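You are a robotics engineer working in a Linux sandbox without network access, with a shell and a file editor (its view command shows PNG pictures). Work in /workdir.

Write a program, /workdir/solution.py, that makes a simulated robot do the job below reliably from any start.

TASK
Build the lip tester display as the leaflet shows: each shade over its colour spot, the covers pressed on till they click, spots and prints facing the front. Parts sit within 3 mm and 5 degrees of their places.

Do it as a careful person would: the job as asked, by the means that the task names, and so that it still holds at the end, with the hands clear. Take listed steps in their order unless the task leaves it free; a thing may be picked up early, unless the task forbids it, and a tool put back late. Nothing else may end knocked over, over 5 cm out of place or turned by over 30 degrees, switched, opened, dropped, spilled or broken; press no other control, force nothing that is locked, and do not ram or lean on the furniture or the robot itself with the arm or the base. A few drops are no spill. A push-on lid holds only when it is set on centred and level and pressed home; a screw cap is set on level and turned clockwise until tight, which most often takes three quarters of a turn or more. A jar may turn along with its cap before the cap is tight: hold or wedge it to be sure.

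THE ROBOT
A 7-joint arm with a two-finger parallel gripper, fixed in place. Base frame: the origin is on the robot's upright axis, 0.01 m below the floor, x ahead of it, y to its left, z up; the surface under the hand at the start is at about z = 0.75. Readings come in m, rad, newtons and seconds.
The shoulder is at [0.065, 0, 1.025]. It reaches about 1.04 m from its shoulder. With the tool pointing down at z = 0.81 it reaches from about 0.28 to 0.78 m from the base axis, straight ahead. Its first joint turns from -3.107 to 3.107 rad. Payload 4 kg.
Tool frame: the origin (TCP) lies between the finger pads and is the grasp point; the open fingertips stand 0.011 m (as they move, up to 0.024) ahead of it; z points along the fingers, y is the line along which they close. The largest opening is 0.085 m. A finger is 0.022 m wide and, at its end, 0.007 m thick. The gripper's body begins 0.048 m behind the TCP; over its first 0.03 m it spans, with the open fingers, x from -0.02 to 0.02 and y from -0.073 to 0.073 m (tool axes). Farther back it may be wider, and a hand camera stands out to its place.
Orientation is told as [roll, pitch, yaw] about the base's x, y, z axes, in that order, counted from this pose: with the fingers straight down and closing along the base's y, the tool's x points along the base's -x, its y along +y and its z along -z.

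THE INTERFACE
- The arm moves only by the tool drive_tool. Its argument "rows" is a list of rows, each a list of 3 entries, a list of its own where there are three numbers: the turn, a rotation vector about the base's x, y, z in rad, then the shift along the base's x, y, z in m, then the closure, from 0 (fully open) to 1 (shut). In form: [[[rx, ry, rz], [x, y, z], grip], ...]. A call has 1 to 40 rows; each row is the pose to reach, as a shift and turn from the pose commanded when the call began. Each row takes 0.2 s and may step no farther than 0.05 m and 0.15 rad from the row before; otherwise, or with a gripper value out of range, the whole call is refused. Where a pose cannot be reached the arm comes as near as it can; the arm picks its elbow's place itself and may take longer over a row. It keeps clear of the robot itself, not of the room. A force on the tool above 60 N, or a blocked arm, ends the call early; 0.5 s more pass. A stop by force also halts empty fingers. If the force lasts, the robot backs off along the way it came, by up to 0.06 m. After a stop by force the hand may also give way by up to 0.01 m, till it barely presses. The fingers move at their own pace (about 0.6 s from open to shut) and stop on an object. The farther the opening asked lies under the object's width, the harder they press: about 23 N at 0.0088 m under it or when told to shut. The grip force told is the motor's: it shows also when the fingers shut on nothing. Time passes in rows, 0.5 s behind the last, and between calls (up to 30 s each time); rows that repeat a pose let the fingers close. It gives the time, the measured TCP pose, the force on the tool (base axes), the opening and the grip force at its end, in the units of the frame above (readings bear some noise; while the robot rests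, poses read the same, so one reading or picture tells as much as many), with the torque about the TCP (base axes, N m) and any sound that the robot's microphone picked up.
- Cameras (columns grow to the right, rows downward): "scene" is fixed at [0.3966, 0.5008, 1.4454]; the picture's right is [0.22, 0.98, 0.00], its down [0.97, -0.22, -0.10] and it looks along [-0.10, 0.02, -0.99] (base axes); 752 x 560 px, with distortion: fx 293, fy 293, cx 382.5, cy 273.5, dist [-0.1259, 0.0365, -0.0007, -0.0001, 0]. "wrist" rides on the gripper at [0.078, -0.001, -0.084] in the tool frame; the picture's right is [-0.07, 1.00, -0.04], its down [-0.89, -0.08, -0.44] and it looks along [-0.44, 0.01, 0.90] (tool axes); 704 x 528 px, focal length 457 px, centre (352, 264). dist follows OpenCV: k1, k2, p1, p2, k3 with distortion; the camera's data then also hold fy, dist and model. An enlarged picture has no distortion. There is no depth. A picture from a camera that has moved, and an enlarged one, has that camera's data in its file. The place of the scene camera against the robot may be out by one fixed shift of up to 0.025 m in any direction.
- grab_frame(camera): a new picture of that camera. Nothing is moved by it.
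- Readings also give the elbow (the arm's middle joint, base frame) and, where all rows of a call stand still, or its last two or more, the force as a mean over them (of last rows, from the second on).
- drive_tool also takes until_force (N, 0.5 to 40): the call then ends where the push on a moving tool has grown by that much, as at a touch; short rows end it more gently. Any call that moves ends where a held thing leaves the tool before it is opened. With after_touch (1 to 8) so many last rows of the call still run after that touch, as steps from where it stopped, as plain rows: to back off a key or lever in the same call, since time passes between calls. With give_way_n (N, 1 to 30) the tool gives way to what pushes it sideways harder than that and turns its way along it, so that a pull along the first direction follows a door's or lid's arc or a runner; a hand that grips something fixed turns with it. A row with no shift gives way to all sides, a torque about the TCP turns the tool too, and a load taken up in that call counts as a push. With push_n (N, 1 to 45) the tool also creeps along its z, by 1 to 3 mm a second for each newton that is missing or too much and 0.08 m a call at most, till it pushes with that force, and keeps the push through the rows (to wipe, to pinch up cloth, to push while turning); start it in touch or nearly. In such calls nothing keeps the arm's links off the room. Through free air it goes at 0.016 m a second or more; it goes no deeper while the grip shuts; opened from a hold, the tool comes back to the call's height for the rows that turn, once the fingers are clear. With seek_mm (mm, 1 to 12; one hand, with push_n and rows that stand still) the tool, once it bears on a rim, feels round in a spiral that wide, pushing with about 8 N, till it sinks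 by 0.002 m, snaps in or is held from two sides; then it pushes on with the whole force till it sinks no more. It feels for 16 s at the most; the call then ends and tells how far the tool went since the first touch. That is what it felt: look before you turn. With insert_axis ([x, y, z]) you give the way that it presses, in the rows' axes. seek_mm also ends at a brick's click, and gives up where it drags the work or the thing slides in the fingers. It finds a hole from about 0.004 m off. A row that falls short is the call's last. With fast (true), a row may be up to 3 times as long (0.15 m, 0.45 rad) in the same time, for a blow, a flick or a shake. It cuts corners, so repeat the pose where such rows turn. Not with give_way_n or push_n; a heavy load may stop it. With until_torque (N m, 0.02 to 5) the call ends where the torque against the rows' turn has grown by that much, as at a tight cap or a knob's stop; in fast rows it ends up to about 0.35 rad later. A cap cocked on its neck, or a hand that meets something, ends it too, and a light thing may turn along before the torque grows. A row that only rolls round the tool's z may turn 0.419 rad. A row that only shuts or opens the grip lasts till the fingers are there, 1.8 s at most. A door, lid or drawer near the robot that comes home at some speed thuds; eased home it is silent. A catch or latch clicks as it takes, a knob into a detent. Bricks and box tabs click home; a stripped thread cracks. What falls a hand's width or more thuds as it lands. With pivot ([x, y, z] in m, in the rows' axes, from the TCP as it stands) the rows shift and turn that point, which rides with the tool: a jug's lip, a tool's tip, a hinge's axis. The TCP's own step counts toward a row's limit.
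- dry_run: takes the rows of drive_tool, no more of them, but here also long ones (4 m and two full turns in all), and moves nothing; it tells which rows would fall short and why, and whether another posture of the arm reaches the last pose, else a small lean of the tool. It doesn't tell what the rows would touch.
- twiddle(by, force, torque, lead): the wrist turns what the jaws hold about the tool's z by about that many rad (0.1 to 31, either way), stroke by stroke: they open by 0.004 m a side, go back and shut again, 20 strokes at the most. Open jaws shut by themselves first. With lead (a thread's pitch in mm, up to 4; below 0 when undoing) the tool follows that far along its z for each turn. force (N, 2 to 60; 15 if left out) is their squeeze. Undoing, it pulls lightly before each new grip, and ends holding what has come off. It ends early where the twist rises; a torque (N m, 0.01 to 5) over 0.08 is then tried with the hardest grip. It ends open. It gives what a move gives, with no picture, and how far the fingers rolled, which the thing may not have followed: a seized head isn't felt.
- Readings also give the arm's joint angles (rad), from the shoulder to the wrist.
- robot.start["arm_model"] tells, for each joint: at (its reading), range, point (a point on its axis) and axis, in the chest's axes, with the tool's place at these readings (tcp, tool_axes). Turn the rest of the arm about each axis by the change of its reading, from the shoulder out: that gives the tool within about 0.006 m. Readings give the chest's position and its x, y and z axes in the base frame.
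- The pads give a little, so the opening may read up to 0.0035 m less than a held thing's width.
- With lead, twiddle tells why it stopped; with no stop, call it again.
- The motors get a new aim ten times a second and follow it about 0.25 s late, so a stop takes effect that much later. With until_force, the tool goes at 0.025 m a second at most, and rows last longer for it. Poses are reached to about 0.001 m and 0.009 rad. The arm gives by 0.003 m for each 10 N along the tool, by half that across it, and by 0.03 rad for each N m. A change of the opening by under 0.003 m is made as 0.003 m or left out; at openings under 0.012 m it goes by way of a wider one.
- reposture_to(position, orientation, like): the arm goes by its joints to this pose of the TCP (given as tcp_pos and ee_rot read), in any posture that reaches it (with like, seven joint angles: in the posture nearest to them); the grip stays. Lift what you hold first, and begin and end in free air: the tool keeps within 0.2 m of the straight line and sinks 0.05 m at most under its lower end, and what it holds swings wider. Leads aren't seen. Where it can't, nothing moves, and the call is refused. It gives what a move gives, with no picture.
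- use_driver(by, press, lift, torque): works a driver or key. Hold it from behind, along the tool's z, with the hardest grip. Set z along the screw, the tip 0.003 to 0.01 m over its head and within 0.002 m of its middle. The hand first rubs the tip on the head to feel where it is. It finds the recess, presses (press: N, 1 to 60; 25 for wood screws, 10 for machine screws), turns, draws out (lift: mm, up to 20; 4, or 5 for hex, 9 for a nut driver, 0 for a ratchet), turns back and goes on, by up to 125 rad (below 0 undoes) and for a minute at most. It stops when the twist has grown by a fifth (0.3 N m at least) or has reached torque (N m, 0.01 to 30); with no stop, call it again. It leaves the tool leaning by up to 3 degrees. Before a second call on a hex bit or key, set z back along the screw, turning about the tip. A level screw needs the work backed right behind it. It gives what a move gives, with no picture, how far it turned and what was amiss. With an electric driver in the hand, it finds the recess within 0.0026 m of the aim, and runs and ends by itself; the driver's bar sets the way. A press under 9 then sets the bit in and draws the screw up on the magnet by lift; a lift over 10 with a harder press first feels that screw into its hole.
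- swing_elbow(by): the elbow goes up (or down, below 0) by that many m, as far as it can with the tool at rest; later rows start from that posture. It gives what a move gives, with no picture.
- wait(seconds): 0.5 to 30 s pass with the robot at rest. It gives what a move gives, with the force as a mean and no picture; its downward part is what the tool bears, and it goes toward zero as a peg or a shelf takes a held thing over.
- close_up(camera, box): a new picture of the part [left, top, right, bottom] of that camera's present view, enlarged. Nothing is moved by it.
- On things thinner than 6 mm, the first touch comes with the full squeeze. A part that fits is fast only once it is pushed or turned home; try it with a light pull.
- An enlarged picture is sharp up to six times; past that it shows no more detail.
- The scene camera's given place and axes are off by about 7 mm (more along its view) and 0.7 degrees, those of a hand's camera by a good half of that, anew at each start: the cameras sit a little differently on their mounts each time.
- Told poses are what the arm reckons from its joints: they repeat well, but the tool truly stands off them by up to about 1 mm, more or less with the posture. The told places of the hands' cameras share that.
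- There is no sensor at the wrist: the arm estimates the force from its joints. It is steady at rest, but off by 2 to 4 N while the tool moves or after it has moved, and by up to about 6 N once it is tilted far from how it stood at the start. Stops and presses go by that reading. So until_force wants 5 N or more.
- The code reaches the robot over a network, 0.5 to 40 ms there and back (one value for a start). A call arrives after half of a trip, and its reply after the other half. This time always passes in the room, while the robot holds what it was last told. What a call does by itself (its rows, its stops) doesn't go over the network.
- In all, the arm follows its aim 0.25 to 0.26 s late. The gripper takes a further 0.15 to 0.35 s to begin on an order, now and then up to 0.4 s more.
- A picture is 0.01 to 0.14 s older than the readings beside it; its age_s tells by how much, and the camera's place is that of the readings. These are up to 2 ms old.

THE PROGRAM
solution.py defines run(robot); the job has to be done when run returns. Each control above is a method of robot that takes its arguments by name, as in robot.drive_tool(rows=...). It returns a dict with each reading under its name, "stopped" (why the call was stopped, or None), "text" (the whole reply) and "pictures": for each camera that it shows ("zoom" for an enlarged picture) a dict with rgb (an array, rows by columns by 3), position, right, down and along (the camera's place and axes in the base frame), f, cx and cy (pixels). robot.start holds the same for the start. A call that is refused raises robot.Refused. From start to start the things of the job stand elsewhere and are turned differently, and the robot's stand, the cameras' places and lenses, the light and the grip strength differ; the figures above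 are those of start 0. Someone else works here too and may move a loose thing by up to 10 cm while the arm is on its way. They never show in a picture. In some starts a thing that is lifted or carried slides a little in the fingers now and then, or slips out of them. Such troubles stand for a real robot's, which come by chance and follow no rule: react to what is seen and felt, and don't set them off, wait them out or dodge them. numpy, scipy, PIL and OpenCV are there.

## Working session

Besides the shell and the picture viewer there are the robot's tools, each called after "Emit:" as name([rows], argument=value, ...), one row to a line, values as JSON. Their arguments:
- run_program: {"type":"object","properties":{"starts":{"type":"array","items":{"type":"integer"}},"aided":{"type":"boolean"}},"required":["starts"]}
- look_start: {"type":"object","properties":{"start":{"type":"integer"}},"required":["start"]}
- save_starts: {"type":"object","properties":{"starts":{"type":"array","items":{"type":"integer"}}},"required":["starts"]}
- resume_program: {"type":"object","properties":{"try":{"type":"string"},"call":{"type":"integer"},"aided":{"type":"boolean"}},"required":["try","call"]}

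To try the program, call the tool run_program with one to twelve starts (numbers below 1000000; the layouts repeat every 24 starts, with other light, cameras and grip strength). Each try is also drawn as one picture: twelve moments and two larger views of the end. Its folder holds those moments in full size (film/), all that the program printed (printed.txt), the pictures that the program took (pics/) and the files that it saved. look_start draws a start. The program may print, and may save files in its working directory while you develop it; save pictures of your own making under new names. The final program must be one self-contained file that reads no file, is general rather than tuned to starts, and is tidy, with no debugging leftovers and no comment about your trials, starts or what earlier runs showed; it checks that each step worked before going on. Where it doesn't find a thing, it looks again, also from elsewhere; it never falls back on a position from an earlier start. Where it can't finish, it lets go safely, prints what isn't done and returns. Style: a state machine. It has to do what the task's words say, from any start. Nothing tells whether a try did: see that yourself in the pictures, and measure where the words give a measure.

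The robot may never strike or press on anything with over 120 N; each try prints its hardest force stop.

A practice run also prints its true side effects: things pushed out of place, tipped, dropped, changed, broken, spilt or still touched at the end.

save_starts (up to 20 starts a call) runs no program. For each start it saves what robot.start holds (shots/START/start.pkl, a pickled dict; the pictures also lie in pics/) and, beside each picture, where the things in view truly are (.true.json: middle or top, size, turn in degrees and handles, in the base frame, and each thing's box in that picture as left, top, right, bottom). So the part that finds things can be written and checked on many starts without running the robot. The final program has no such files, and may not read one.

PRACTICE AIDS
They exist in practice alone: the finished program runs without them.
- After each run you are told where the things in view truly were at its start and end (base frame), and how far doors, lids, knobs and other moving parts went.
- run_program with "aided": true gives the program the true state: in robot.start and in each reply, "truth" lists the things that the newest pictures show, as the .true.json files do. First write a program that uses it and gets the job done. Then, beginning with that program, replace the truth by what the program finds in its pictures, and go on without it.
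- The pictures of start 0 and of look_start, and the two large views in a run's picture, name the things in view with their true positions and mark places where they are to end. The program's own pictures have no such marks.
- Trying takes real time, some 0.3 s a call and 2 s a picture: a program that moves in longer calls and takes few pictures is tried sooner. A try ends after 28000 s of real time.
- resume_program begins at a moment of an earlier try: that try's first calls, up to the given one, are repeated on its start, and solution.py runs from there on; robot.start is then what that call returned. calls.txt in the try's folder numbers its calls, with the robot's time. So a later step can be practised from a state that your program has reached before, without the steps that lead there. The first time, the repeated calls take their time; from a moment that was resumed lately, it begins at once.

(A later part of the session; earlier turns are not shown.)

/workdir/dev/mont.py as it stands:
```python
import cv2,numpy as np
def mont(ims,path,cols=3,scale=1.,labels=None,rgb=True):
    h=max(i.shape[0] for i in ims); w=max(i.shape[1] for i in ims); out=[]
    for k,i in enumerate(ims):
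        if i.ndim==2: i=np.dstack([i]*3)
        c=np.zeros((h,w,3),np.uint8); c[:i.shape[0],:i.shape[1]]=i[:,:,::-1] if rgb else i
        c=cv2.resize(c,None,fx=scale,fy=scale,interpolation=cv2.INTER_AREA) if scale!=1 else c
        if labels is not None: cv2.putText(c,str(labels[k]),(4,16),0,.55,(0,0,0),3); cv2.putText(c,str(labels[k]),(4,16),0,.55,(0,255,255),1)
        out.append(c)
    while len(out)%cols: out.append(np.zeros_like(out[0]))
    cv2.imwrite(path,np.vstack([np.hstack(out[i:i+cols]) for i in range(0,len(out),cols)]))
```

Emit:
run_program(starts=[9,19,21,7,8,15], aided=true)

```text
start 9: the program ran to its end; ended at 883 s after 534 calls; force stops 0; side effects: none; picture: runs/027_start9/film.png
truly, at the start (base frame, m): display base middle [0.378, 0.554, 0.762], turned 33.0 degrees; stepped side panel middle [0.163, 0.772, 0.798], turned -134.0 degrees; stepped side panel middle [0.137, 0.744, 0.798], turned -134.0 degrees; lipstick bar middle [-0.016, 0.599, 0.759], turned 132.0 degrees; gloss bar middle [0.076, 0.628, 0.759], turned -41.0 degrees; header card middle [0.189, 0.798, 0.854], turned 136.0 degrees; price strip middle [0.111, 0.718, 0.774], turned -44.0 degrees; matt lipstick middle [0.441, 0.451, 0.783], turned -45.0 degrees; matt lipstick middle [0.421, 0.212, 0.783], turned -129.0 degrees; matt lipstick middle [0.361, 0.294, 0.783], turned 70.0 degrees; matt lipstick middle [0.652, 0.367, 0.783], turned 114.0 degrees; sealed lip gloss middle [0.545, 0.409, 0.795], turned -66.0 degrees; sealed lip gloss middle [0.57, 0.376, 0.795], turned -124.0 degrees; sealed lip gloss middle [0.594, 0.342, 0.795], turned 177.0 degrees; sealed lip gloss middle [0.52, 0.442, 0.795], turned -18.0 degrees; wand cup middle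 [0.297, 0.381, 0.781], turned 57.0 degrees
truly, at the end (base frame, m): display base middle [0.378, 0.554, 0.762], turned 33.0 degrees; stepped side panel middle [0.294, 0.512, 0.801], turned 33.0 degrees; stepped side panel middle [0.452, 0.613, 0.801], turned 33.0 degrees; lipstick bar middle [0.386, 0.542, 0.802], turned 33.0 degrees; gloss bar middle [0.361, 0.58, 0.842], turned 33.0 degrees; header card middle [0.342, 0.609, 0.857], turned 33.0 degrees; price strip middle [0.378, 0.482, 0.777], turned 33.0 degrees; matt lipstick middle [0.337, 0.509, 0.831], turned 2.0 degrees; matt lipstick middle [0.37, 0.532, 0.831], turned -68.0 degrees; matt lipstick middle [0.403, 0.553, 0.831], turned 108.0 degrees; matt lipstick middle [0.435, 0.574, 0.831], turned -168.0 degrees; sealed lip gloss middle [0.312, 0.549, 0.878], turned -47.0 degrees; sealed lip gloss middle [0.344, 0.57, 0.878], turned -61.0 degrees; sealed lip gloss middle [0.378, 0.591, 0.878], turned 162.0 degrees; sealed lip gloss middle [0.411, 0.613, 0.878], turned -30.0 degrees; wand cup middle [0.459, 0.541, 0.789], turned -61.0 degrees
align: the lipstick is not seen where it was
The display is built.

start 19: the program ran to its end; ended at 1040 s after 649 calls; force stops 0; side effects: none; picture: runs/027_start19/film.png
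truly, at the start (base frame, m): display base middle [0.523, 0.542, 0.745], turned 114.0 degrees; stepped side panel middle [0.415, 0.78, 0.779], turned -123.0 degrees; stepped side panel middle [0.395, 0.75, 0.779], turned 57.0 degrees; lipstick bar middle [0.254, 0.56, 0.742], turned -39.0 degrees; gloss bar middle [0.309, 0.678, 0.742], turned -49.0 degrees; header card middle [0.434, 0.809, 0.832], turned 147.0 degrees; price strip middle [0.376, 0.721, 0.756], turned -33.0 degrees; matt lipstick middle [0.34, 0.434, 0.765], turned 15.0 degrees; matt lipstick middle [0.459, 0.201, 0.765], turned 147.0 degrees; matt lipstick middle [0.544, 0.189, 0.765], turned 29.0 degrees; matt lipstick middle [0.403, 0.318, 0.765], turned -159.0 degrees; sealed lip gloss middle [0.652, 0.393, 0.777], turned -96.0 degrees; sealed lip gloss middle [0.692, 0.325, 0.777], turned -172.0 degrees; sealed lip gloss middle [0.672, 0.359, 0.777], turned -174.0 degrees; sealed lip gloss middle [0.711, 0.291, 0.777], turned 0.0 degrees; wand cup middle [0.388, 0.41, 0.763], turned 60.0 degrees
truly, at the end (base frame, m): display base middle [0.5, 0.52, 0.745], turned 117.0 degrees; stepped side panel middle [0.532, 0.436, 0.782], turned 117.0 degrees; stepped side panel middle [0.452, 0.596, 0.782], turned 117.0 degrees; lipstick bar middle [0.512, 0.527, 0.783], turned 117.0 degrees; gloss bar middle [0.474, 0.507, 0.821], turned 116.0 degrees; header card middle [0.434, 0.809, 0.832], turned 147.0 degrees; price strip middle [0.375, 0.721, 0.756], turned -33.0 degrees; matt lipstick middle [0.538, 0.477, 0.811], turned 10.0 degrees; matt lipstick middle [0.521, 0.511, 0.811], turned 173.0 degrees; matt lipstick middle [0.505, 0.544, 0.811], turned 58.0 degrees; matt lipstick middle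 [0.487, 0.578, 0.811], turned -161.0 degrees; sealed lip gloss middle [0.465, 0.524, 0.855], turned -86.0 degrees; sealed lip gloss middle [0.482, 0.491, 0.855], turned -115.0 degrees; sealed lip gloss middle [0.499, 0.457, 0.855], turned -118.0 degrees; sealed lip gloss middle [0.449, 0.557, 0.855], turned 69.0 degrees; wand cup middle [0.388, 0.41, 0.763], turned 60.0 degrees
check: the lip gloss does not sit in its place
choose: no grip brings a wand cup to its place
choose: no grip brings a wand cup to its place
choose: no grip brings a wand cup to its place
choose: no grip brings a wand cup to its place
Not done: 1 x wand cup, 1 x price strip, 1 x header card

start 21: the program ran to its end; ended at 525 s after 327 calls; force stops 0; side effects: none; picture: runs/027_start21/film.png
truly, at the start (base frame, m): display base middle [0.315, 0.522, 0.754], turned 55.0 degrees; stepped side panel middle [0.138, 0.695, 0.791], turned -101.0 degrees; stepped side panel middle [0.13, 0.656, 0.791], turned 79.0 degrees; lipstick bar middle [-0.072, 0.493, 0.751], turned 165.0 degrees; gloss bar middle [0.061, 0.513, 0.751], turned -27.0 degrees; header card middle [0.145, 0.732, 0.848], turned 169.0 degrees; price strip middle [0.122, 0.62, 0.766], turned -11.0 degrees; matt lipstick middle [0.447, 0.117, 0.775], turned 29.0 degrees; matt lipstick middle [0.389, 0.199, 0.775], turned -91.0 degrees; matt lipstick middle [0.641, 0.363, 0.775], turned 140.0 degrees; matt lipstick middle [0.275, 0.369, 0.775], turned 67.0 degrees; sealed lip gloss middle [0.507, 0.488, 0.788], turned -95.0 degrees; sealed lip gloss middle [0.588, 0.463, 0.788], turned 111.0 degrees; sealed lip gloss middle [0.467, 0.501, 0.788], turned 124.0 degrees; sealed lip gloss middle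 [0.548, 0.475, 0.788], turned -34.0 degrees; wand cup middle [0.306, 0.271, 0.773], turned 30.0 degrees
truly, at the end (base frame, m): display base middle [0.315, 0.522, 0.754], turned 55.0 degrees; stepped side panel middle [0.252, 0.449, 0.794], turned 55.0 degrees; stepped side panel middle [0.362, 0.607, 0.794], turned 55.0 degrees; lipstick bar middle [0.327, 0.515, 0.795], turned 55.0 degrees; gloss bar middle [0.289, 0.54, 0.836], turned 55.0 degrees; header card middle [0.149, 0.729, 0.848], turned 168.0 degrees; price strip middle [0.125, 0.617, 0.766], turned -12.0 degrees; matt lipstick middle [0.293, 0.466, 0.825], turned 128.0 degrees; matt lipstick middle [0.316, 0.498, 0.825], turned -52.0 degrees; matt lipstick middle [0.339, 0.532, 0.825], turned -135.0 degrees; matt lipstick middle [0.363, 0.565, 0.825], turned 133.0 degrees; sealed lip gloss middle [0.507, 0.488, 0.788], turned -95.0 degrees; sealed lip gloss middle [0.588, 0.463, 0.788], turned 111.0 degrees; sealed lip gloss middle [0.467, 0.501, 0.788], turned 124.0 degrees; sealed lip gloss middle [0.548, 0.475, 0.788], turned -34.0 degrees; wand cup middle [0.306, 0.271, 0.773], turned 30.0 degrees
approach: the lipstick bar is not where it was
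choose: the shades cannot be told
choose: the shades cannot be told
choose: the shades cannot be told
choose: the shades cannot be told
choose: the shades cannot be told
choose: the shades cannot be told
Not done: 4 x lip gloss, 4 x cover, 1 x wand cup, 1 x price strip, 1 x header card

start 7: the program ran to its end; ended at 901 s after 540 calls; force stops 0; side effects: none; picture: runs/027_start7/film.png
truly, at the start (base frame, m): display base middle [0.415, 0.444, 0.751], turned -50.0 degrees; stepped side panel middle [0.31, 0.686, 0.791], turned -152.0 degrees; stepped side panel middle [0.274, 0.666, 0.791], turned -152.0 degrees; lipstick bar middle [0.164, 0.442, 0.748], turned -63.0 degrees; gloss bar middle [0.186, 0.586, 0.748], turned 133.0 degrees; header card middle [0.345, 0.705, 0.851], turned 118.0 degrees; price strip middle [0.239, 0.648, 0.764], turned -62.0 degrees; matt lipstick middle [0.537, 0.477, 0.774], turned 72.0 degrees; matt lipstick middle [0.406, 0.248, 0.774], turned -23.0 degrees; matt lipstick middle [0.407, 0.096, 0.774], turned 14.0 degrees; matt lipstick middle [0.323, 0.294, 0.774], turned 52.0 degrees; sealed lip gloss middle [0.555, 0.3, 0.788], turned -132.0 degrees; sealed lip gloss middle [0.583, 0.265, 0.788], turned 99.0 degrees; sealed lip gloss middle [0.639, 0.194, 0.788], turned -58.0 degrees; sealed lip gloss middle [0.611, 0.229, 0.788], turned -76.0 degrees; wand cup middle [0.674, 0.245, 0.772], turned 97.0 degrees
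truly, at the end (base frame, m): display base middle [0.415, 0.444, 0.751], turned -50.0 degrees; stepped side panel middle [0.489, 0.374, 0.794], turned -50.0 degrees; stepped side panel middle [0.357, 0.529, 0.794], turned -50.0 degrees; lipstick bar middle [0.403, 0.435, 0.795], turned -50.0 degrees; gloss bar middle [0.441, 0.465, 0.838], turned -50.0 degrees; header card middle [0.469, 0.489, 0.854], turned -50.0 degrees; price strip middle [0.336, 0.434, 0.768], turned -50.0 degrees; matt lipstick middle [0.362, 0.485, 0.827], turned 86.0 degrees; matt lipstick middle [0.39, 0.452, 0.827], turned 3.0 degrees; matt lipstick middle [0.418, 0.419, 0.827], turned 142.0 degrees; matt lipstick middle [0.445, 0.387, 0.827], turned 106.0 degrees; sealed lip gloss middle [0.399, 0.514, 0.878], turned -115.0 degrees; sealed lip gloss middle [0.426, 0.482, 0.878], turned 154.0 degrees; sealed lip gloss middle [0.454, 0.449, 0.878], turned 14.0 degrees; sealed lip gloss middle [0.481, 0.416, 0.878], turned -19.0 degrees; wand cup middle [0.412, 0.355, 0.781], turned 117.0 degrees
approach: the cover is not where it was
The display is built.

start 8: the program ran to its end; ended at 398 s after 233 calls; force stops 0; side effects: none; picture: runs/027_start8/film.png
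truly, at the start (base frame, m): display base middle [0.423, 0.406, 0.753], turned -54.0 degrees; stepped side panel middle [0.354, 0.672, 0.793], turned -139.0 degrees; stepped side panel middle [0.322, 0.645, 0.793], turned -139.0 degrees; lipstick bar middle [0.264, 0.33, 0.749], turned 130.0 degrees; gloss bar middle [0.146, 0.573, 0.749], turned 103.0 degrees; header card middle [0.384, 0.699, 0.853], turned 131.0 degrees; price strip middle [0.292, 0.619, 0.766], turned -49.0 degrees; matt lipstick middle [0.368, 0.142, 0.776], turned -160.0 degrees; matt lipstick middle [0.47, 0.575, 0.776], turned 103.0 degrees; matt lipstick middle [0.4, 0.207, 0.776], turned 9.0 degrees; matt lipstick middle [0.513, 0.527, 0.776], turned 56.0 degrees; sealed lip gloss middle [0.669, 0.193, 0.789], turned -29.0 degrees; sealed lip gloss middle [0.639, 0.228, 0.789], turned 92.0 degrees; sealed lip gloss middle [0.61, 0.262, 0.789], turned 147.0 degrees; sealed lip gloss middle [0.58, 0.296, 0.789], turned -120.0 degrees; wand cup middle [0.569, 0.505, 0.774], turned -26.0 degrees
truly, at the end (base frame, m): display base middle [0.423, 0.406, 0.753], turned -54.0 degrees; stepped side panel middle [0.492, 0.329, 0.796], turned -54.0 degrees; stepped side panel middle [0.371, 0.495, 0.796], turned -54.0 degrees; lipstick bar middle [0.41, 0.397, 0.797], turned 126.0 degrees; gloss bar middle [0.45, 0.426, 0.84], turned -54.0 degrees; header card middle [0.384, 0.698, 0.853], turned 131.0 degrees; price strip middle [0.292, 0.619, 0.766], turned -49.0 degrees; matt lipstick middle [0.368, 0.142, 0.776], turned -160.0 degrees; matt lipstick middle [0.47, 0.575, 0.776], turned 103.0 degrees; matt lipstick middle [0.4, 0.207, 0.776], turned 9.0 degrees; matt lipstick middle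 [0.513, 0.527, 0.776], turned 56.0 degrees; sealed lip gloss middle [0.669, 0.193, 0.789], turned -29.0 degrees; sealed lip gloss middle [0.639, 0.228, 0.789], turned 92.0 degrees; sealed lip gloss middle [0.61, 0.262, 0.789], turned 147.0 degrees; sealed lip gloss middle [0.58, 0.296, 0.789], turned -120.0 degrees; wand cup middle [0.569, 0.505, 0.774], turned -26.0 degrees
choose: the shades cannot be told
choose: the shades cannot be told
choose: the shades cannot be told
choose: the shades cannot be told
choose: the shades cannot be told
choose: the shades cannot be told
Not done: 4 x lipstick, 4 x lip gloss, 4 x cover, 1 x wand cup, 1 x price strip, 1 x header card

start 15: the program ran to its end; ended at 759 s after 371 calls; force stops 0; side effects: none; picture: runs/027_start15/film.png
truly, at the start (base frame, m): display base middle [0.503, 0.274, 0.758], turned 93.0 degrees; stepped side panel middle [0.391, 0.533, 0.795], turned -169.0 degrees; stepped side panel middle [0.352, 0.525, 0.795], turned 11.0 degrees; lipstick bar middle [0.213, 0.325, 0.755], turned -50.0 degrees; gloss bar middle [0.25, 0.398, 0.755], turned -53.0 degrees; header card middle [0.428, 0.54, 0.852], turned 101.0 degrees; price strip middle [0.315, 0.519, 0.77], turned -79.0 degrees; matt lipstick middle [0.733, 0.031, 0.78], turned -17.0 degrees; matt lipstick middle [0.687, 0.205, 0.78], turned 43.0 degrees; matt lipstick middle [0.484, -0.105, 0.78], turned 38.0 degrees; matt lipstick middle [0.409, -0.029, 0.78], turned 116.0 degrees; sealed lip gloss middle [0.662, 0.1, 0.792], turned -115.0 degrees; sealed lip gloss middle [0.693, 0.02, 0.792], turned 25.0 degrees; sealed lip gloss middle [0.678, 0.06, 0.792], turned 45.0 degrees; sealed lip gloss middle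 [0.647, 0.14, 0.792], turned 166.0 degrees; wand cup middle [0.392, 0.117, 0.778], turned -5.0 degrees
truly, at the end (base frame, m): display base middle [0.503, 0.274, 0.758], turned 93.0 degrees; stepped side panel middle [0.497, 0.177, 0.799], turned 93.0 degrees; stepped side panel middle [0.488, 0.37, 0.799], turned 93.0 degrees; lipstick bar middle [0.471, 0.272, 0.84], turned 93.0 degrees; gloss bar middle [0.518, 0.275, 0.8], turned 93.0 degrees; header card middle [0.428, 0.54, 0.852], turned 101.0 degrees; price strip middle [0.315, 0.519, 0.77], turned -79.0 degrees; matt lipstick middle [0.733, 0.031, 0.78], turned -17.0 degrees; matt lipstick middle [0.689, 0.205, 0.78], turned 47.0 degrees; matt lipstick middle [0.484, -0.105, 0.78], turned 38.0 degrees; matt lipstick middle [0.409, -0.029, 0.78], turned 116.0 degrees; sealed lip gloss middle [0.662, 0.1, 0.792], turned -115.0 degrees; sealed lip gloss middle [0.693, 0.02, 0.792], turned 25.0 degrees; sealed lip gloss middle [0.678, 0.06, 0.792], turned 45.0 degrees; sealed lip gloss middle [0.647, 0.14, 0.792], turned 166.0 degrees; wand cup middle [0.392, 0.117, 0.778], turned -5.0 degrees
insert: the lipstick does not go into its place
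insert: the lipstick does not go into its place
insert: the lipstick does not go into its place
insert: the lipstick does not go into its place
insert: the lipstick does not go into its place
insert: the lipstick does not go into its place
insert: the lipstick does not go into its place
insert: the lipstick does not go into its place
Not done: 4 x lipstick, 4 x lip gloss, 4 x cover, 1 x wand cup, 1 x price strip, 1 x header card
```

```bash
cd /workdir && python3 dev/sum.py runs/027*; for s in 8 15 21; do echo == $s; grep -n -E "bar" runs/027_start$s/log.txt | head -14 | cut -c1-260; done
```

```text
027_start15 calib 0.91 scale 1.017 clutter Booo |P |P |W slid@171[305.2, -49.6, 98.0]t0 |B slid@186[-47.5, -3.0, 93.5]t0 shades 0.0384 0.0465 |L seek12 down12 {@205 insert the lipstick does not go into its place} al@208:0.64/0 seek12 down12 {@212 insert the lipstick does not go into its place} slid@214[-45.4, 173.6, 54.2]t0 shades 0.0384 0.0465 |L al@245:0.67/0 seek12 down13 {@249 insert the lipstick does not go into its place} seek12 down12 {@256 insert the lipstick does not go into its place} slid@258[-45.7, 173.7, 54.4]t0 shades 0.0384 0.0465 |L al@293:0.66/0 seek12 down12 {@297 insert the lipstick does not go into its place} seek12 down12 {@304 insert the lipstick does not go into its place} slid@306[-45.7, 173.6, 54.0]t0 shades 0.0384 0.0465 |L seek12 down11 {@341 insert the lipstick does not go into its place} seek11 down12 {@348 insert the lipstick does not go into its place} slid@350[-44.8, 174.6, 54.3]t0 {@370 VERDICT ['lipstick bar[-0.3 47.3 40.3] y0 t0', 'gloss bar[ 0.2 -47.1 -40.4] y0 t0', 'lipstick[ -17.6 -166.9 -4}  370  758 real 840 cpu 94 MB 570
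027_start19 calib 0.92 scale 0.939 clutter Bo |P ap@144:0.64/0 {@157 regrip True [ 0. 0. 1. 551. 457. 740.3]} |P ap@159:0.66/1 |P |W |B1.4/5 {@237 follow display base [5.9 0.7]} {@237 slide display base 4 from home [36.7 4.8]} shades 0.0086 0.0127 |L |L |L |L shades 0.0263 0.0266 |G seek8 ch@313:0.39/4 {@317 check the lip gloss does not sit in its place} {@323 follow display base [4.9 2.5]} {@327 forget lip gloss [454.9 561.6 855.3] 0.24} shades 0.0261 0.0264 |G |G |G |C |C |C |C {@552 regrip False False} {@575 regrip False False} {@599 regrip False False} {@623 regrip False False} {@648 VERDICT ['wand cup[-105.4 201.4 -7.8] y0 t0', 'price strip[273.4 77.9 -3.1] y-150 t0', 'header card[ 287.5 -13}  648 1039 real 1084 cpu 155 MB 515
027_start21 calib 0.93 scale 1.007 clutter Bo |P {@152 regrip True [ 0. 0. 1. 130.3 656.7 746.5]} |P2.2/32 seek18 {@173 follow panel rack [5.1 0.3]} |P |W ap@194:0.16/1 {@194 approach the lipstick bar is not where it was} {@204 forget lipstick bar [-71.3 493.8 750.2] 0.15} |W |B shades 0.0068 0.0091 |L |L |L |L {@305 choose the shades cannot be told} {@309 choose the shades cannot be told} {@313 choose the shades cannot be told} {@317 choose the shades cannot be told} {@321 choose the shades cannot be told} {@325 choose the shades cannot be told} {@326 VERDICT ['lipstick[ 2. 1. -0.1] y0 t0', 'lipstick[ 2.2 0.5 -0.1] y0 t0', 'lip gloss[ 130.5 -168.3 -84.8] y0 t0}  326  525 real 514 cpu 56 MB 510
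027_start7 calib 0.89 scale 1.069 clutter ooo |P |P |W |B shades 0.0207 0.0274 |L |L |L |L |G |G |G |G |C |C al@362:0.67/0 |C ap@382:0.07/1 {@382 approach the cover is not where it was} {@394 forget cover [481.7 174. 766.4] 0.13} |C1.8/64 |C3.2/56 |U {@490 follow panel rack [3.4 0. ]} {@490 slide panel rack 4 from home [36.9 5.5]} |S slid@499[0.4, -0.8, 0.5]t11 |H1.8/16 ap@507:0.9/3 {@527 again} {@539 VERDICT ['lipstick[-1.3 1.8 0.6] y0 t0', 'lipstick[-0.8 2. 0.6] y0 t0', 'lipstick[-0.3 2.3 0.6] y0 t0', 'lipst}  539  901 real 930 cpu 99 MB 500
027_start8 calib 0.94 scale 1.078 clutter oo |P |P |W |B {@209 choose the shades cannot be told} {@214 choose the shades cannot be told} {@218 choose the shades cannot be told} {@222 choose the shades cannot be told} {@226 choose the shades cannot be told} {@231 choose the shades cannot be told} {@232 VERDICT ['lipstick bar[-0.4 0.4 -0.2] y-180 t0', 'lipstick[-44.4 153.5 -53. ] y0 t0', 'lipstick[-23.4 160.1 -5}  232  397 real 401 cpu 68 MB 506
027_start9 calib 0.85 scale 0.987 clutter Boo |P {@154 regrip False False} |P |P |W |B shades 0.0100 0.0128 |L |L |L |L slid@269[-0.4, -1.0, 2.7]t0 |G |G |G |G |C |C al@359:0.6/1 |C al@382:0.53/2 {@382 align the lipstick is not seen where it was} |C al@419:0.67/1 seek21 |C1.4/64 ch@451:0.77/3 |U {@476 follow panel rack [5.4 0.3]} {@476 slide panel rack 4 from home [35. 2.4]} |S slid@485[0.2, 0.4, 0.2]t11 |H1.4/40 {@512 again} {@521 again} {@533 VERDICT all within 2.2 mm}  533  883 real 922 cpu 86 MB 485
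== 8
5:  58  113   refit inspect gloss bar  2 0.93 d [ 0.1  0.1 -0. ] err[-0.6  0.2  0. ] yaw 0.4 tilt 0
6:  62  118   refit inspect lipstick bar  2 0.97 d [ 0.4 -0.   0.2] err[-0.6  0.1  0.1] yaw -179.6 tilt 0
7:  66  124   study gloss bar [145.4 573.2 749. ] [[165.0, 72.0, 32.0], [180.0, 102.0, 124.0], [151.0, 29.0, 39.0], [160.0, 119.0, 53.0]] err[-0.6  0.2  0. ] yaw 0.4 tilt 0
8:  68  126   study lipstick bar [263.4 330.1 749.1] None err[-0.6  0.1  0.1] yaw -179.6 tilt 0
58: 175  285 CHOOSE lipstick bar (0, -15, 44)  cost 0.1 width 41 tilt 0 [ 0.   0.  25.1] lean 0
59: 177  291   refit approach lipstick bar  1 0.97 d [-0.2  0.1  0. ] err[-0.9  0.2  0.2] yaw -179.5 tilt 0
60: 180  295   refit pick lipstick bar  1 0.95 d [ 0.2  0.1 -0.1] err[-0.7  0.3  0.1] yaw -179.6 tilt 0
65: 190  310   refit check lipstick bar  1 0.97 d [-0.2  0.4  0.1] err[-0.5  0.1 -0.7] yaw -179.6 tilt 0
66: 190  310 CHOOSE gloss bar (0, 31.5, 84)  cost 0.1 width 41 tilt 0 [ 0.   0.  25.1] lean 0
67: 192  313   refit approach gloss bar  1 0.97 d [0.1 0.2 0.1] err[-0.5  0.4  0.1] yaw 0.3 tilt 0
68: 195  317   refit pick gloss bar  1 0.95 d [-0.1 -0.  -0.1] err[-0.6  0.3  0. ] yaw 0.3 tilt 0
73: 205  336   refit check gloss bar  1 0.94 d [-0.1  0.3  0.1] err[-0.   0.6 -0.5] yaw 0.1 tilt 0
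82: 232  397 NOTE VERDICT ['lipstick bar[-0.4  0.4 -0.2] y-180 t0', 'lipstick[-44.4 153.5 -53. ] y0 t0', 'lipstick[-23.4 160.1 -53. ] y0 t0', 'lipstick[-66.6 160.1 -53. ] y0 t0', 'lipstick[  82.8 -119.4  -53. ] y0 t0', 'lip gloss[246.   28.4 -91. ] y0 t0', 'li
== 15
5:  58  117   refit inspect lipstick bar  2 0.75 d [-0.1 -0.5  0.1] err[36.9 72.8 -0.7] yaw 176.7 tilt 0
6:  62  121   refit inspect gloss bar  2 0.80 d [-0.3 -0.4  0. ] err[-37.8 -72.7  -0.9] yaw 2.7 tilt 0
8:  65  127   study lipstick bar [249.9 397.8 754.3] [[104.0, 50.0, 21.0], [101.0, 60.0, 69.0], [82.0, 21.0, 20.0], [88.0, 68.0, 31.0]] err[36.9 72.8 -0.7] yaw -3.3 tilt 0
10:  68  133   study gloss bar [212.2 325.3 754.1] None err[-37.8 -72.7  -0.9] yaw 2.7 tilt 0
56: 162  289 CHOOSE lipstick bar (0, -15, 44)  cost 0.2 width 39 tilt 0 [ 0.   0.  25.3] lean 0
57: 164  295   refit approach lipstick bar  1 0.72 d [-0.2  1.1  0. ] err[36.7 73.9 -0.7] yaw -3.3 tilt 0
58: 167  299   refit pick lipstick bar  1 0.77 d [-0.2  0.7 -0.1] err[36.5 74.6 -0.8] yaw -3.4 tilt 0
63: 177  319   refit check lipstick bar  1 0.72 d [-0.1 -1.8  0. ] err[304.8 -51.8  43.8] yaw 142.7 tilt 0
64: 177  319 CHOOSE gloss bar (0, 31.5, 84)  cost 0.2 width 39 tilt 0 [ 0.   0.  25.3] lean 0
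65: 179  324   refit approach gloss bar  1 0.82 d [ 0.7 -0.   0. ] err[-305.1   50.3  -45.8] yaw -143.3 tilt 0
66: 182  328   refit pick gloss bar  1 0.78 d [ 0.3 -0.3  0. ] err[-304.9   49.9  -45.8] yaw -143.4 tilt 0
71: 192  346   refit check gloss bar  1 0.81 d [0.5 0.7 0.1] err[-46.7  -1.7  39.5] yaw -0.1 tilt 0
77: 201  362   refit align lipstick bar  1 0.69 d [-0.2 -0.1  0.1] err[ 46.8   1.9 -41.1] yaw -0.1 tilt 0
82: 208  387   refit align lipstick bar  1 0.64 d [0.2 0.2 0. ] err[ 47.1   3.2 -41.1] yaw -0.1 tilt 0
== 21
6:  59  109   refit inspect gloss bar  2 0.97 d [ 0.2  0.4 -0. ] err[ 0.7 -0.1 -0.8] yaw -179.8 tilt 0
7:  63  114   refit inspect lipstick bar  2 0.97 d [0.3 0.4 0. ] err[ 0.7  0.8 -0.8] yaw -0.4 tilt 0
8:  65  116   study gloss bar [ 61.7 512.9 750.2] None err[ 0.7 -0.1 -0.8] yaw 0.2 tilt 0
9:  67  118   study lipstick bar [-71.3 493.8 750.2] [[72.0, 17.0, 23.0], [104.0, 50.0, 69.0], [67.0, 35.0, 29.0], [56.0, 24.0, 45.0]] err[ 0.7  0.8 -0.8] yaw -0.4 tilt 0
74: 173  277   refit review gloss bar  3 0.81 d [-0.2 -0.3  0.1] err[ 0.6 -0.5 -0.8] yaw 0.3 tilt 0
75: 173  277   refit review lipstick bar  3 0.87 d [-0.6 -0.5  0. ] err[ 0.1  0.3 -0.8] yaw -0.4 tilt 0
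85: 192  309 CHOOSE lipstick bar (0, -15, 44)  cost 0.7 width 38 tilt 16 [-4.6  0.  27.4] lean 0
86: 194  312   refit approach lipstick bar  1 0.16 d [0.  1.1 0. ] err[ 23.7 -17.2  -0.8] yaw -0.2 tilt 0
87: 194  312 TROUBLE approach the lipstick bar is not where it was -> recover tcp [-67.  492.2 823. ] gap 54.1
90: 200  319   refit review gloss bar  3 0.86 d [-0.2 -0.3 -0.1] err[ 0.6 -0.4 -0.9] yaw 0.3 tilt 0
91: 200  319   refit review lipstick bar  3 0.13 d [ 1.1  2.8 -0. ] err[ 24.8 -15.4  -0.8] yaw -0.4 tilt 0
92: 204  323   refit inspect lipstick bar  2 0.15 d [ 0.6  3.8 -0. ] err[ 24.3 -14.4  -0.8] yaw -0.7 tilt 0
93: 204  323 NOTE forget lipstick bar [-71.3 493.8 750.2] 0.15
95: 209  331   refit inspect lipstick bar  2 0.97 d [0.  0.3 0.1] err[ 0.   0.6 -0.8] yaw 179.7 tilt 0
```

```bash
cd /workdir && cat src/30_vision.py; cat dev/pics.py dev/st.py
```

```text
# ---------------------------------------------------------------- pictures

class View:
    """A picture of the wrist camera. The mount is the correction of the camera's told pose, shared by all views."""

    def __init__(self, picture, mount, blockers=()):
        axes = np.array([picture['right'], picture['down'], picture['along']]).T
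        self.told = pose(picture['position'], turn(rotvec_of(axes)))
        self.mount, self.blockers = mount, list(blockers)
        self.focal, self.middle = picture['f'], np.array([picture['cx'], picture['cy']]) - 0.5
        self.rgb = np.asarray(picture['rgb'])
        self.size = np.array(self.rgb.shape[1::-1])
        self.tones = cv2.GaussianBlur(np.sqrt(self.rgb.astype(np.float32) + 6) * 16, (0, 0), 0.7)
        self.grain = np.median(np.linalg.norm(self.tones[::4, 2::4] - self.tones[::4, :-2:4], axis=2)) / 2

    @property
    def frame(self):
        return self.told @ self.mount

    @property
    def eye(self):
        return self.frame[:3, 3]

    def project(self, points):
        local = apply(inverse(self.frame), points)
        return local[..., :2] / np.maximum(local[..., 2:], 1e-3) * self.focal + self.middle

    def rays(self, pixels):
        return unit(np.c_[(pixels - self.middle) / self.focal, np.ones(len(pixels))] @ self.frame[:3, :3].T)

    def frames(self, points, border=4):
        pixels = self.project(points)
        return np.all((pixels > border) & (pixels < self.size - 1 - border), -1)

    def sees(self, points, solids=(), own=()):
        """Which points are in the picture and hidden by nothing known."""
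        return self.frames(points) & in_sight(points, self.eye, [(own, -0.0007), (solids, 0), (self.blockers, 0.0007)])

    def colours(self, points):
        pixels = self.project(points).astype(np.float32).reshape(-1, points.shape[-2], 2)
        found = cv2.remap(self.rgb, pixels, None, cv2.INTER_LINEAR, borderMode=cv2.BORDER_REPLICATE)
        return found.reshape(points.shape).astype(float)

    def edges_near(self, points, directions, reach):
        """Looks across each model edge. Gives the pixels found, the normals, the offsets and the strengths."""
        pixels = self.project(points)
        along = unit(self.project(points + directions * 1e-4) - pixels)
        across = along[:, ::-1] * [-1, 1]
        span = int(np.ceil(max(2.5, reach * self.focal / np.linalg.norm(points.mean(0) - self.eye))))
        steps = np.arange(-span - 2, span + 3)
        grid = (pixels[:, None, None] + steps[:, None] * across[:, None, None]
                + np.arange(-2, 3)[:, None, None] * along[:, None, None]).astype(np.float32)
        patch = cv2.remap(self.tones, grid.reshape(-1, len(steps), 2), None, cv2.INTER_LINEAR,
                          borderMode=cv2.BORDER_REPLICATE).reshape(len(points), 5, len(steps), 3)
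        profile = patch.mean(1)
        slope = np.linalg.norm(profile[:, 2:] - profile[:, :-2], axis=2) / 2
        askew = np.linalg.norm(patch[:, 3] - patch[:, 1], axis=2)[:, 2:-2] / 2
        here = slope[:, 1:-1]
        peaks = np.where((here >= slope[:, :-2]) & (here >= slope[:, 2:]) & (askew < 0.5 * here + self.grain), here, 0)
        best = (np.sqrt(peaks) * np.exp(-0.5 * (steps[2:-2] / span) ** 2)).argmax(1)
        rows = np.arange(len(points))
        before, top, after = (slope[rows, best + k] for k in range(3))
        offset = steps[best + 2] + np.clip((before - after) / np.minimum(before - 2 * top + after, -1e-6) / 2, -0.5, 0.5)
        return pixels + offset[:, None] * across, across, offset, peaks[rows, best] / (1.2 + 1.5 * self.grain)

    def from_above(self, corner, cell, size):
        """The picture laid on the level plane through the corner of a grid, and where it is valid."""
        local = inverse(self.frame)
        plane = np.c_[local[:3, 0] * cell, local[:3, 1] * cell, apply(local, corner)]
        warp = np.array([[self.focal, 0, self.middle[0]], [0, self.focal, self.middle[1]], [0, 0, 1]]) @ plane
        valid = np.zeros(self.rgb.shape[:2], np.uint8)
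        valid[4:-4, 4:-4] = 1
        for solid in self.blockers:
            corners = Solid(solid.frame, solid.half + 0.003).surface(1.0)
            if apply(local, corners)[:, 2].min() > 0.005:
                cv2.fillConvexPoly(valid, cv2.convexHull(self.project(corners).astype(np.int32)), 0)
        blur = 0.4 * cell * self.focal / (self.eye[2] - corner[2])
        tones = cv2.GaussianBlur(self.tones, (0, 0), blur) if blur > 0.5 else self.tones
        flags = cv2.INTER_LINEAR | cv2.WARP_INVERSE_MAP
        return cv2.warpPerspective(tones, warp, size, flags=flags), cv2.warpPerspective(valid, warp, size, flags=flags)


def in_sight(points, eye, groups):
    """Which points the eye can see past groups of (solids, margin)."""
    clear = np.ones(len(points), bool)
    middle = points.mean(0)
    spread, way = np.linalg.norm(points - middle, axis=1).max(), unit(eye - middle)
    for solids, margin in groups:
        for solid in solids:
            offset = solid.centre - middle
            if offset @ offset - (offset @ way) ** 2 < (solid.radius + spread + 0.004) ** 2:
                clear &= ~solid.hides(points, eye, margin)
    return clear


def freedom(shifts=(), turns=()):
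    """The ways in which a fit may move a part, each as long as it is likely to be."""
    return np.array([np.r_[v, 0, 0, 0] for v in shifts] + [np.r_[0, 0, 0, v] for v in turns])


def resting(part, slack=0.005, rise=0.0003, lean=0.0):
    """The freedom of a part that rests on something."""
    return freedom([X * slack, Y * slack, Z * rise], [Z * slack / np.ptp(part.kind.skin) * 3, X * lean, Y * lean])


def edge_equations(part, view, points, directions, reach):
    """For each edge found: its place, the gradient and size of its miss, and its weight."""
    places = apply(part.frame, points * part.scale)
    pixels, across, _, strength = view.edges_near(places, directions @ part.frame[:3, :3].T, reach)
    normals = unit(np.cross(view.rays(pixels), view.rays(pixels + across[:, ::-1] * [-1, 1])))
    noise = np.hypot(0.0003, 0.7 * np.linalg.norm(places.mean(0) - view.eye) / view.focal)
    weight = np.clip(strength - 0.8, 0, 1) * min(1.0, 30 / len(points)) / noise ** 2
    return places, normals, ((places - view.eye) * normals).sum(1), weight


def visible_edges(part, views, solids):
    found, own = [], part.solids()
    for view in views:
        points, directions = part.edges(view.eye)
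        places = apply(part.frame, points * part.scale)
        if view.frames(places).sum() >= 8:
            seen = view.sees(places, solids, own)
            if seen.sum() >= 8:
                found.append((view, points[seen], directions[seen]))
    return found


def agreement(part, sightings):
    """The share of the part's visible edges that the pictures bear out."""
    marks = [np.zeros(4)]
    for view, points, directions in sightings:
        places = apply(part.frame, points * part.scale)
        _, _, offset, strength = view.edges_near(places, directions @ part.frame[:3, :3].T, 0.001)
        near = np.abs(offset) < max(1.2, 0.0011 * view.focal / np.linalg.norm(places.mean(0) - view.eye))
        marks.append(near * np.clip(strength - 0.5, 0, 1))
    return np.concatenate(marks).mean()


def fit(part, views, ways, solids=(), reach=0.004, sizing=0.0, mounting=0.0):
    """Moves a part until its edges lie on those in the pictures, and notes how well they then agree.

    With sizing its scale is fitted too, with mounting the camera's mount.
    """
    total = np.zeros(len(ways) + 7)
    reaches = [r for r in (0.016, 0.012, 0.008, 0.006, 0.004, 0.003, 0.002, 0.0015, 0.001) if r <= reach]
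    sightings = visible_edges(part, views, solids)
    for span in reaches if sightings else ():
        rows, misses, weights, centre = [], [], [], part.centre
        for view, points, directions in sightings:
            places, normals, miss, weight = edge_equations(part, view, points, directions, span)
            camera = view.frame[:3, :3]
            rows.append(np.c_[np.c_[normals, np.cross(places - centre, normals)] @ ways.T,
                              ((places - part.frame[:3, 3]) * normals).sum(1) * sizing,
                              -normals @ camera * 0.004 * mounting,
                              -np.cross(places - view.eye, normals) @ camera * 0.008 * mounting])
            misses.append(miss)
            weights.append(weight)
        rows, misses, weights = np.vstack(rows), np.concatenate(misses), np.concatenate(weights)
        step = np.zeros(len(total))
        for softness in (1.0, 0.6, 0.4, 0.4):
            trust = weights / (1 + ((misses + rows @ step) / (softness * span)) ** 2) ** 2
            step = -np.linalg.solve((rows.T * trust) @ rows + np.eye(len(total)), (rows.T * trust) @ misses + total)
        total += step
        motion = step[:-7] @ ways
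        part.frame = shifted(turned(part.frame, motion[3:], centre), motion[:3])
        part.scale *= 1 + step[-7] * sizing
        if mounting:
            views[0].mount[:] = views[0].mount @ pose(step[-6:-3] * 0.004 * mounting, turn(step[-3:] * 0.008 * mounting))
    part.match = agreement(part, visible_edges(part, views, solids) if reach > 0.002 else sightings)
    return part


def firmness(tube, view):
    """How well the view bears out that a held tube's ends are still where they were when it was taken."""
    trial = fit(tube.at(tube.frame), [view], freedom(np.eye(3) * 0.0005), reach=0.0015)
    return agreement(trial, [(view, points[ring], directions[ring])
                             for _, points, directions in visible_edges(trial, [view], ())
                             for ring in [directions[:, 2] == 0] if ring.any()])


BLUISH = unit([-0.4, -0.3, 1])


class Chart:
    """The directions of edges on level planes, averaged over views, in which parts are searched by template."""

    def __init__(self, views, low, high, cell):
        self.views, self.low, self.cell = views, np.array(low[:2], float), cell
        self.size = tuple(int(n) for n in np.ceil((np.array(high[:2]) - self.low) / cell))
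        self.layers = {}

    def layer(self, height):
        key = round(height / 0.002)
        if key not in self.layers:
            total, count = 0, 0
            for view in self.views:
                tones, valid = view.from_above(np.r_[self.low, height], self.cell, self.size)
                dx, dy = (cv2.Sobel(tones, cv2.CV_32F, i, 1 - i, scale=1 / 8) for i in (1, 0))
                xx, yy, xy = (np.einsum('ijk,ijk->ij', a, b) for a, b in ((dx, dx), (dy, dy), (dx, dy)))
                valid = cv2.erode(valid, np.ones((3, 3))).astype(np.float32)
                total = total + np.dstack([xx - yy, 2 * xy]) * (valid / (xx + yy + (3 + view.grain) ** 2))[..., None]
                count = count + valid
            self.layers[key] = (total / (count + 0.3)[..., None]).astype(np.float32)
        return self.layers[key]

    def outline_scores(self, part, yaws):
        """For each yaw, how well the part's level edges fit at each cell."""
        points, directions = part.edges(Z * 100)
        places, directions = apply(part.frame, points * part.scale), directions @ part.frame[:3, :3].T
        keep = (np.abs(directions[:, 2]) < 0.1) & (places[:, 2] > part.skin()[:, 2].min() + 0.003)
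        places, directions = places[keep], directions[keep]
        half = int(np.linalg.norm(places[:, :2], axis=1).max() / self.cell) + 2
        heights = places[:, 2].round(4)
        layers = {h: cv2.copyMakeBorder(self.layer(h), *[half] * 4, cv2.BORDER_CONSTANT) for h in set(heights)}
        for yaw in yaws:
            cells = np.round((places @ turn(Z * yaw).T)[:, :2] / self.cell).astype(int) + half
            angle = 2 * (np.arctan2(directions[:, 1], directions[:, 0]) + yaw)
            score = 0
            for height, layer in layers.items():
                template, mine = np.zeros((2 * half + 1, 2 * half + 1, 2), np.float32), heights == height
                np.add.at(template, (cells[mine, 1], cells[mine, 0]), -np.c_[np.cos(angle), np.sin(angle)][mine])
                score = score + cv2.matchTemplate(layer, template / len(places), cv2.TM_CCORR)
            yield score

    def stripe_scores(self, part, yaws):
        """For each yaw, how far a patch the size of the lying tube stands out in colour from all round it."""
        tones, valid = zip(*(view.from_above(np.r_[self.low, part.centre[2]], self.cell, self.size) for view in self.views))
        tones = sum(t * v[..., None] for t, v in zip(tones, valid)) / np.maximum(sum(valid), 1)[..., None]
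        tones -= 0.8 * tones.mean(2, keepdims=True)
        length, radius = np.array([part.kind.height / 2, part.kind.solids[0].half[0]]) * part.scale / self.cell
        half = int(length + 2 * radius)
        y, x = np.mgrid[-half:half + 1, -half:half + 1]
        covered = cv2.erode(np.minimum(sum(valid), 1), np.ones((half, half)))
        for yaw in yaws:
            along, across = (x * np.cos(yaw) + y * np.sin(yaw)) / length, (y * np.cos(yaw) - x * np.sin(yaw)) / radius
            middle = (np.abs(along) < 0.8) & (np.abs(across) < 0.8)
            around = [(np.abs(along) < 0.8) & (np.abs(across - side) < 0.35) for side in (-1.45, 1.45)]
            around += [(np.abs(along - side) < 0.15) & (np.abs(across) < 0.8) for side in (-1.15, 1.15)]
            steps = np.array([cv2.filter2D(tones, -1, middle / middle.sum() - patch / patch.sum()) for patch in around])
            steps = (steps * (BLUISH if part.kind is COVER else unit(steps.sum(0)))).sum(3)
            yield covered * (steps[:2].min(0) + steps.min(0))

    def search(self, part, yaws, count):
        """The best places for a part whose middle is at x = y = 0, as copies of it, shifted and turned about z."""
        best, best_yaw = np.zeros(self.size[::-1], np.float32), np.zeros(self.size[::-1])
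        scores = self.stripe_scores if part.kind.tubes and not part.upright else self.outline_scores
        for yaw, score in zip(yaws, scores(part, yaws)):
            best_yaw[score > best] = yaw
            best = np.maximum(best, score)
        found = []
        for _ in range(count):
            _, score, _, (i, j) = cv2.minMaxLoc(best)
            if score <= 0:
                break
            place = np.r_[self.low + np.array([i, j]) * self.cell, 0]
            found.append(part.at(pose(place, turn(Z * best_yaw[j, i])) @ part.frame))
            found[-1].match = score
            cv2.circle(best, (i, j), int(0.012 / self.cell), 0, -1)
        return found
"""python3 dev/pics.py run:call[,call..] run:call.. [cols= scale=] -> /tmp/p.png ; picture at or before each call"""
import sys,glob,cv2,json
from mont import mont
def picture_files(run):
    d=glob.glob(f'/workdir/runs/{run}')[0]
    calls=[int(l.split()[0]) for l in open(d+'/calls.txt') if l.split()[0].isdigit() and l.split()[-1] in('grab_frame','close_up')]
    files=sorted([f for f in glob.glob(d+'/pics/*.png') if '/000_' not in f],key=lambda f:int(f.split('/')[-1].split('_')[0]))
    return dict(zip(calls,files))
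def picture(run,n):
    P=picture_files(run); f=P[max(c for c in P if c<=n)]
    p=json.load(open(f[:-3]+'json')); p['rgb']=cv2.imread(f)[:,:,::-1].copy(); return p
if __name__=='__main__':
    opt=dict(a.split('=') for a in sys.argv[1:] if '=' in a); ims=[];L=[]
    for a in sys.argv[1:]:
        if '=' in a: continue
        run,cs=a.split(':')
        for c in cs.split(','): ims.append(picture(run,int(c))['rgb']); L.append(run[-2:]+':'+c)
    mont(ims,'/tmp/p.png',int(opt.get('cols',3)),float(opt.get('scale',.55)),L)
"""load a saved state of a run as an offline Job"""
import sys,glob,pickle,time
from sol import *
import sol
np.set_printoptions(precision=3,suppress=True,linewidth=200)
KINDS={k.name:k for k in vars(sol).values() if isinstance(k,Kind)}
def load(run,call):
    S=pickle.load(open(glob.glob(f'/workdir/runs/{run}')[0]+'/states.pkl','rb'))
    return job_from(S[max(c for c in S if c<=call)])
def job_from(s):
    P=[Part(KINDS[n],f,s['scale']) for n,f,c,h in s['parts']]
    for p,(n,f,c,h) in zip(P,s['parts']): p.colour=c; p.holder=None if h is None else P[h]
    sc=Scene(P[0]); sc.parts=P; sc.floor=s['floor']; sc.clutter=[Solid(*c) for c in s['clutter']]; sc.vacant=s['vacant']
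    j=Job.__new__(Job); j.scene=sc; j.steps=leaflet(sc.base); j.tries=Counter(); j.homes={P[i]:f for i,f in s['homes'].items()}; j.parking=False
    for seat,i in zip(j.seats,s['seats']): seat.part=None if i is None else P[i]
    j.tool=s['tool']
    return j
def draw(sc,path='/tmp/p.png',extra=(),s=900):
    im=np.full((s,s,3),255,np.uint8); c=sc.base.centre[:2]
    px=lambda p:np.round(((p[:,:2]-c)[:,::-1])*s/0.9+s/2).astype(int)
    for so,col in [(x,(0,0,0)) for x in sc.solids()]+[(x,(0,0,255)) for x in sc.clutter]+[(x,(255,0,0)) for x in extra]:
        p=so.surface(0.008 if so.radius<.2 else .03); cv2.polylines(im,[cv2.convexHull(px(p))],True,col,1)
    cv2.circle(im,tuple(px(SHOULDER[None])[0]),6,(0,150,0),-1); cv2.line(im,tuple(px(SHOULDER[None])[0]),(s//2,s//2),(0,200,0),1); cv2.imwrite(path,im)
```

```bash
cd /workdir/dev && sed -n '58,72p' ../runs/027_start8/calls.txt | tr '\n' ';'; echo; sed -n '60,70p' ../runs/027_start21/calls.txt | tr '\n' ';'; python3 pics.py 027_start8:60,62,66,68,209 027_start21:65,305 027_start15:58,62,65,67,68 cols=4 scale=.5
```

```text
58 113.6 s close_up;59 116.0 s drive_tool;60 116.0 s close_up;61 118.0 s drive_tool;62 118.0 s close_up;63 121.2 s drive_tool;64 121.2 s close_up;65 124.4 s drive_tool;66 124.4 s close_up;67 126.8 s drive_tool;68 126.8 s close_up;69 129.6 s drive_tool;70 129.6 s close_up;71 131.7 s drive_tool;72 131.7 s close_up;
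60 111.9 s drive_tool;61 111.9 s close_up;62 114.0 s drive_tool;63 114.0 s close_up;64 116.4 s drive_tool;65 116.4 s close_up;66 118.8 s drive_tool;67 118.8 s close_up;68 122.0 s drive_tool;69 122.0 s close_up;70 124.3 s drive_tool;
```

View /tmp/p.png

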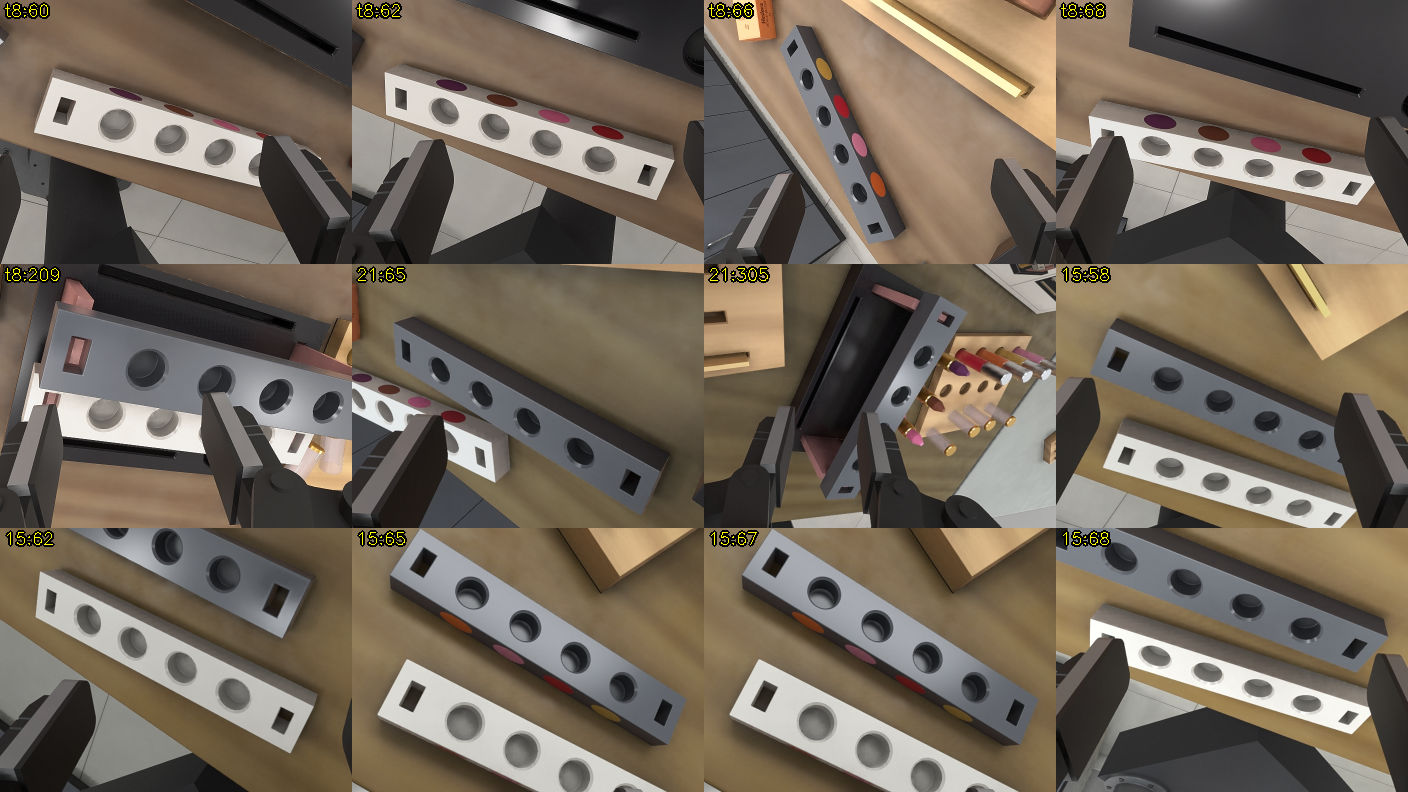

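```bash
cd /workdir && grep -E "study (gloss bar|lip gloss|lipstick)" runs/027_start19/log.txt | cut -c1-200; sed -n '/ 303 /,/ 335 /p' runs/027_start19/log.txt | cut -c1-170 | awk '$1>=300 && $1<=335' | head -40; cd dev; cat sw.py; python3 sw.py ../runs/027*
```

```text
  64  117   study gloss bar [309.6 678.8 741.3] [[130.0, 65.0, 21.0], [135.0, 82.0, 86.0], [111.0, 34.0, 24.0], [119.0, 96.0, 39.0]] err[ 0.6  0.8 -0.7] yaw -0.5 tilt 0
  66  121   study lipstick bar [254.  560.2 741.5] [[76.0, 23.0, 14.0], [100.0, 50.0, 56.0], [57.0, 35.0, 20.0], [52.0, 30.0, 34.0]] err[ 0.   0.2 -0.5] yaw -0.1 tilt 0
  82  141   study lip gloss [652.1 393.6 776.3] [192.5, 89.0, 39.0] err[ 0.1  0.6 -0.7] yaw - tilt 0
  88  148   study lip gloss [711.7 291.4 775.7] [156.0, 118.0, 50.0] err[ 0.7  0.4 -1.3] yaw - tilt 0
  94  155   study lip gloss [672.1 359.4 775.9] [122.0, 65.5, 49.5] err[ 0.1  0.4 -1.1] yaw - tilt 0
 100  161   study lip gloss [692.1 325.4 775.8] [162.5, 97.0, 108.5] err[ 0.1  0.4 -1.2] yaw - tilt 0
 108  173   study lipstick [403.2 318.5 764.5] [87.0, 43.5, 67.0] err[ 0.2  0.5 -0.5] yaw - tilt 0
 112  177   study lipstick [339.8 434.1 764.4] [133.0, 36.0, 37.0] err[-0.2  0.1 -0.6] yaw - tilt 0
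 116  182   study lipstick [544.5 188.8 764.6] [88.0, 49.0, 34.0] err[ 0.5 -0.2 -0.4] yaw - tilt 0
 120  186   study lipstick [459.6 201.2 764.4] [172.0, 82.0, 110.0] err[ 0.6  0.2 -0.6] yaw - tilt 0
 391  618   study lip gloss [448.6 557.1 854.7] [144.0, 114.5, 51.0] err[ 0.6  0.1 -0.3] yaw - tilt 0
"""swatches: spot colour (top) over the colour of the tube seated there"""
from st import *
import os
rows=[]
for d in sys.argv[1:]:
    if not os.path.exists(d+'/states.pkl'): continue
    S=pickle.load(open(d+'/states.pkl','rb')); s=max(S.values(),key=lambda s:sum(x is not None for x in s['seats'])); j=job_from(s)
    im=np.full((70,560,3),255,np.uint8); cv2.putText(im,d.split('/')[-1].replace('start',''),(2,35),0,.5,(0,0,0)); k=0
    for seat in j.seats:
        if seat.spot is not None:
            x=110+k*52+(k//4)*20; k+=1
            if seat.part and seat.part.colour is not None: im[2:32,x:x+48]=seat.below.part.colour[seat.spot][::-1]; im[32:62,x:x+48]=seat.part.colour[::-1]
    rows.append(im)
if len(rows)%2: rows.append(rows[0]*0+255)
cv2.imwrite('/tmp/p.png',np.vstack([np.hstack(rows[i:i+2]) for i in range(0,len(rows),2)]))
```

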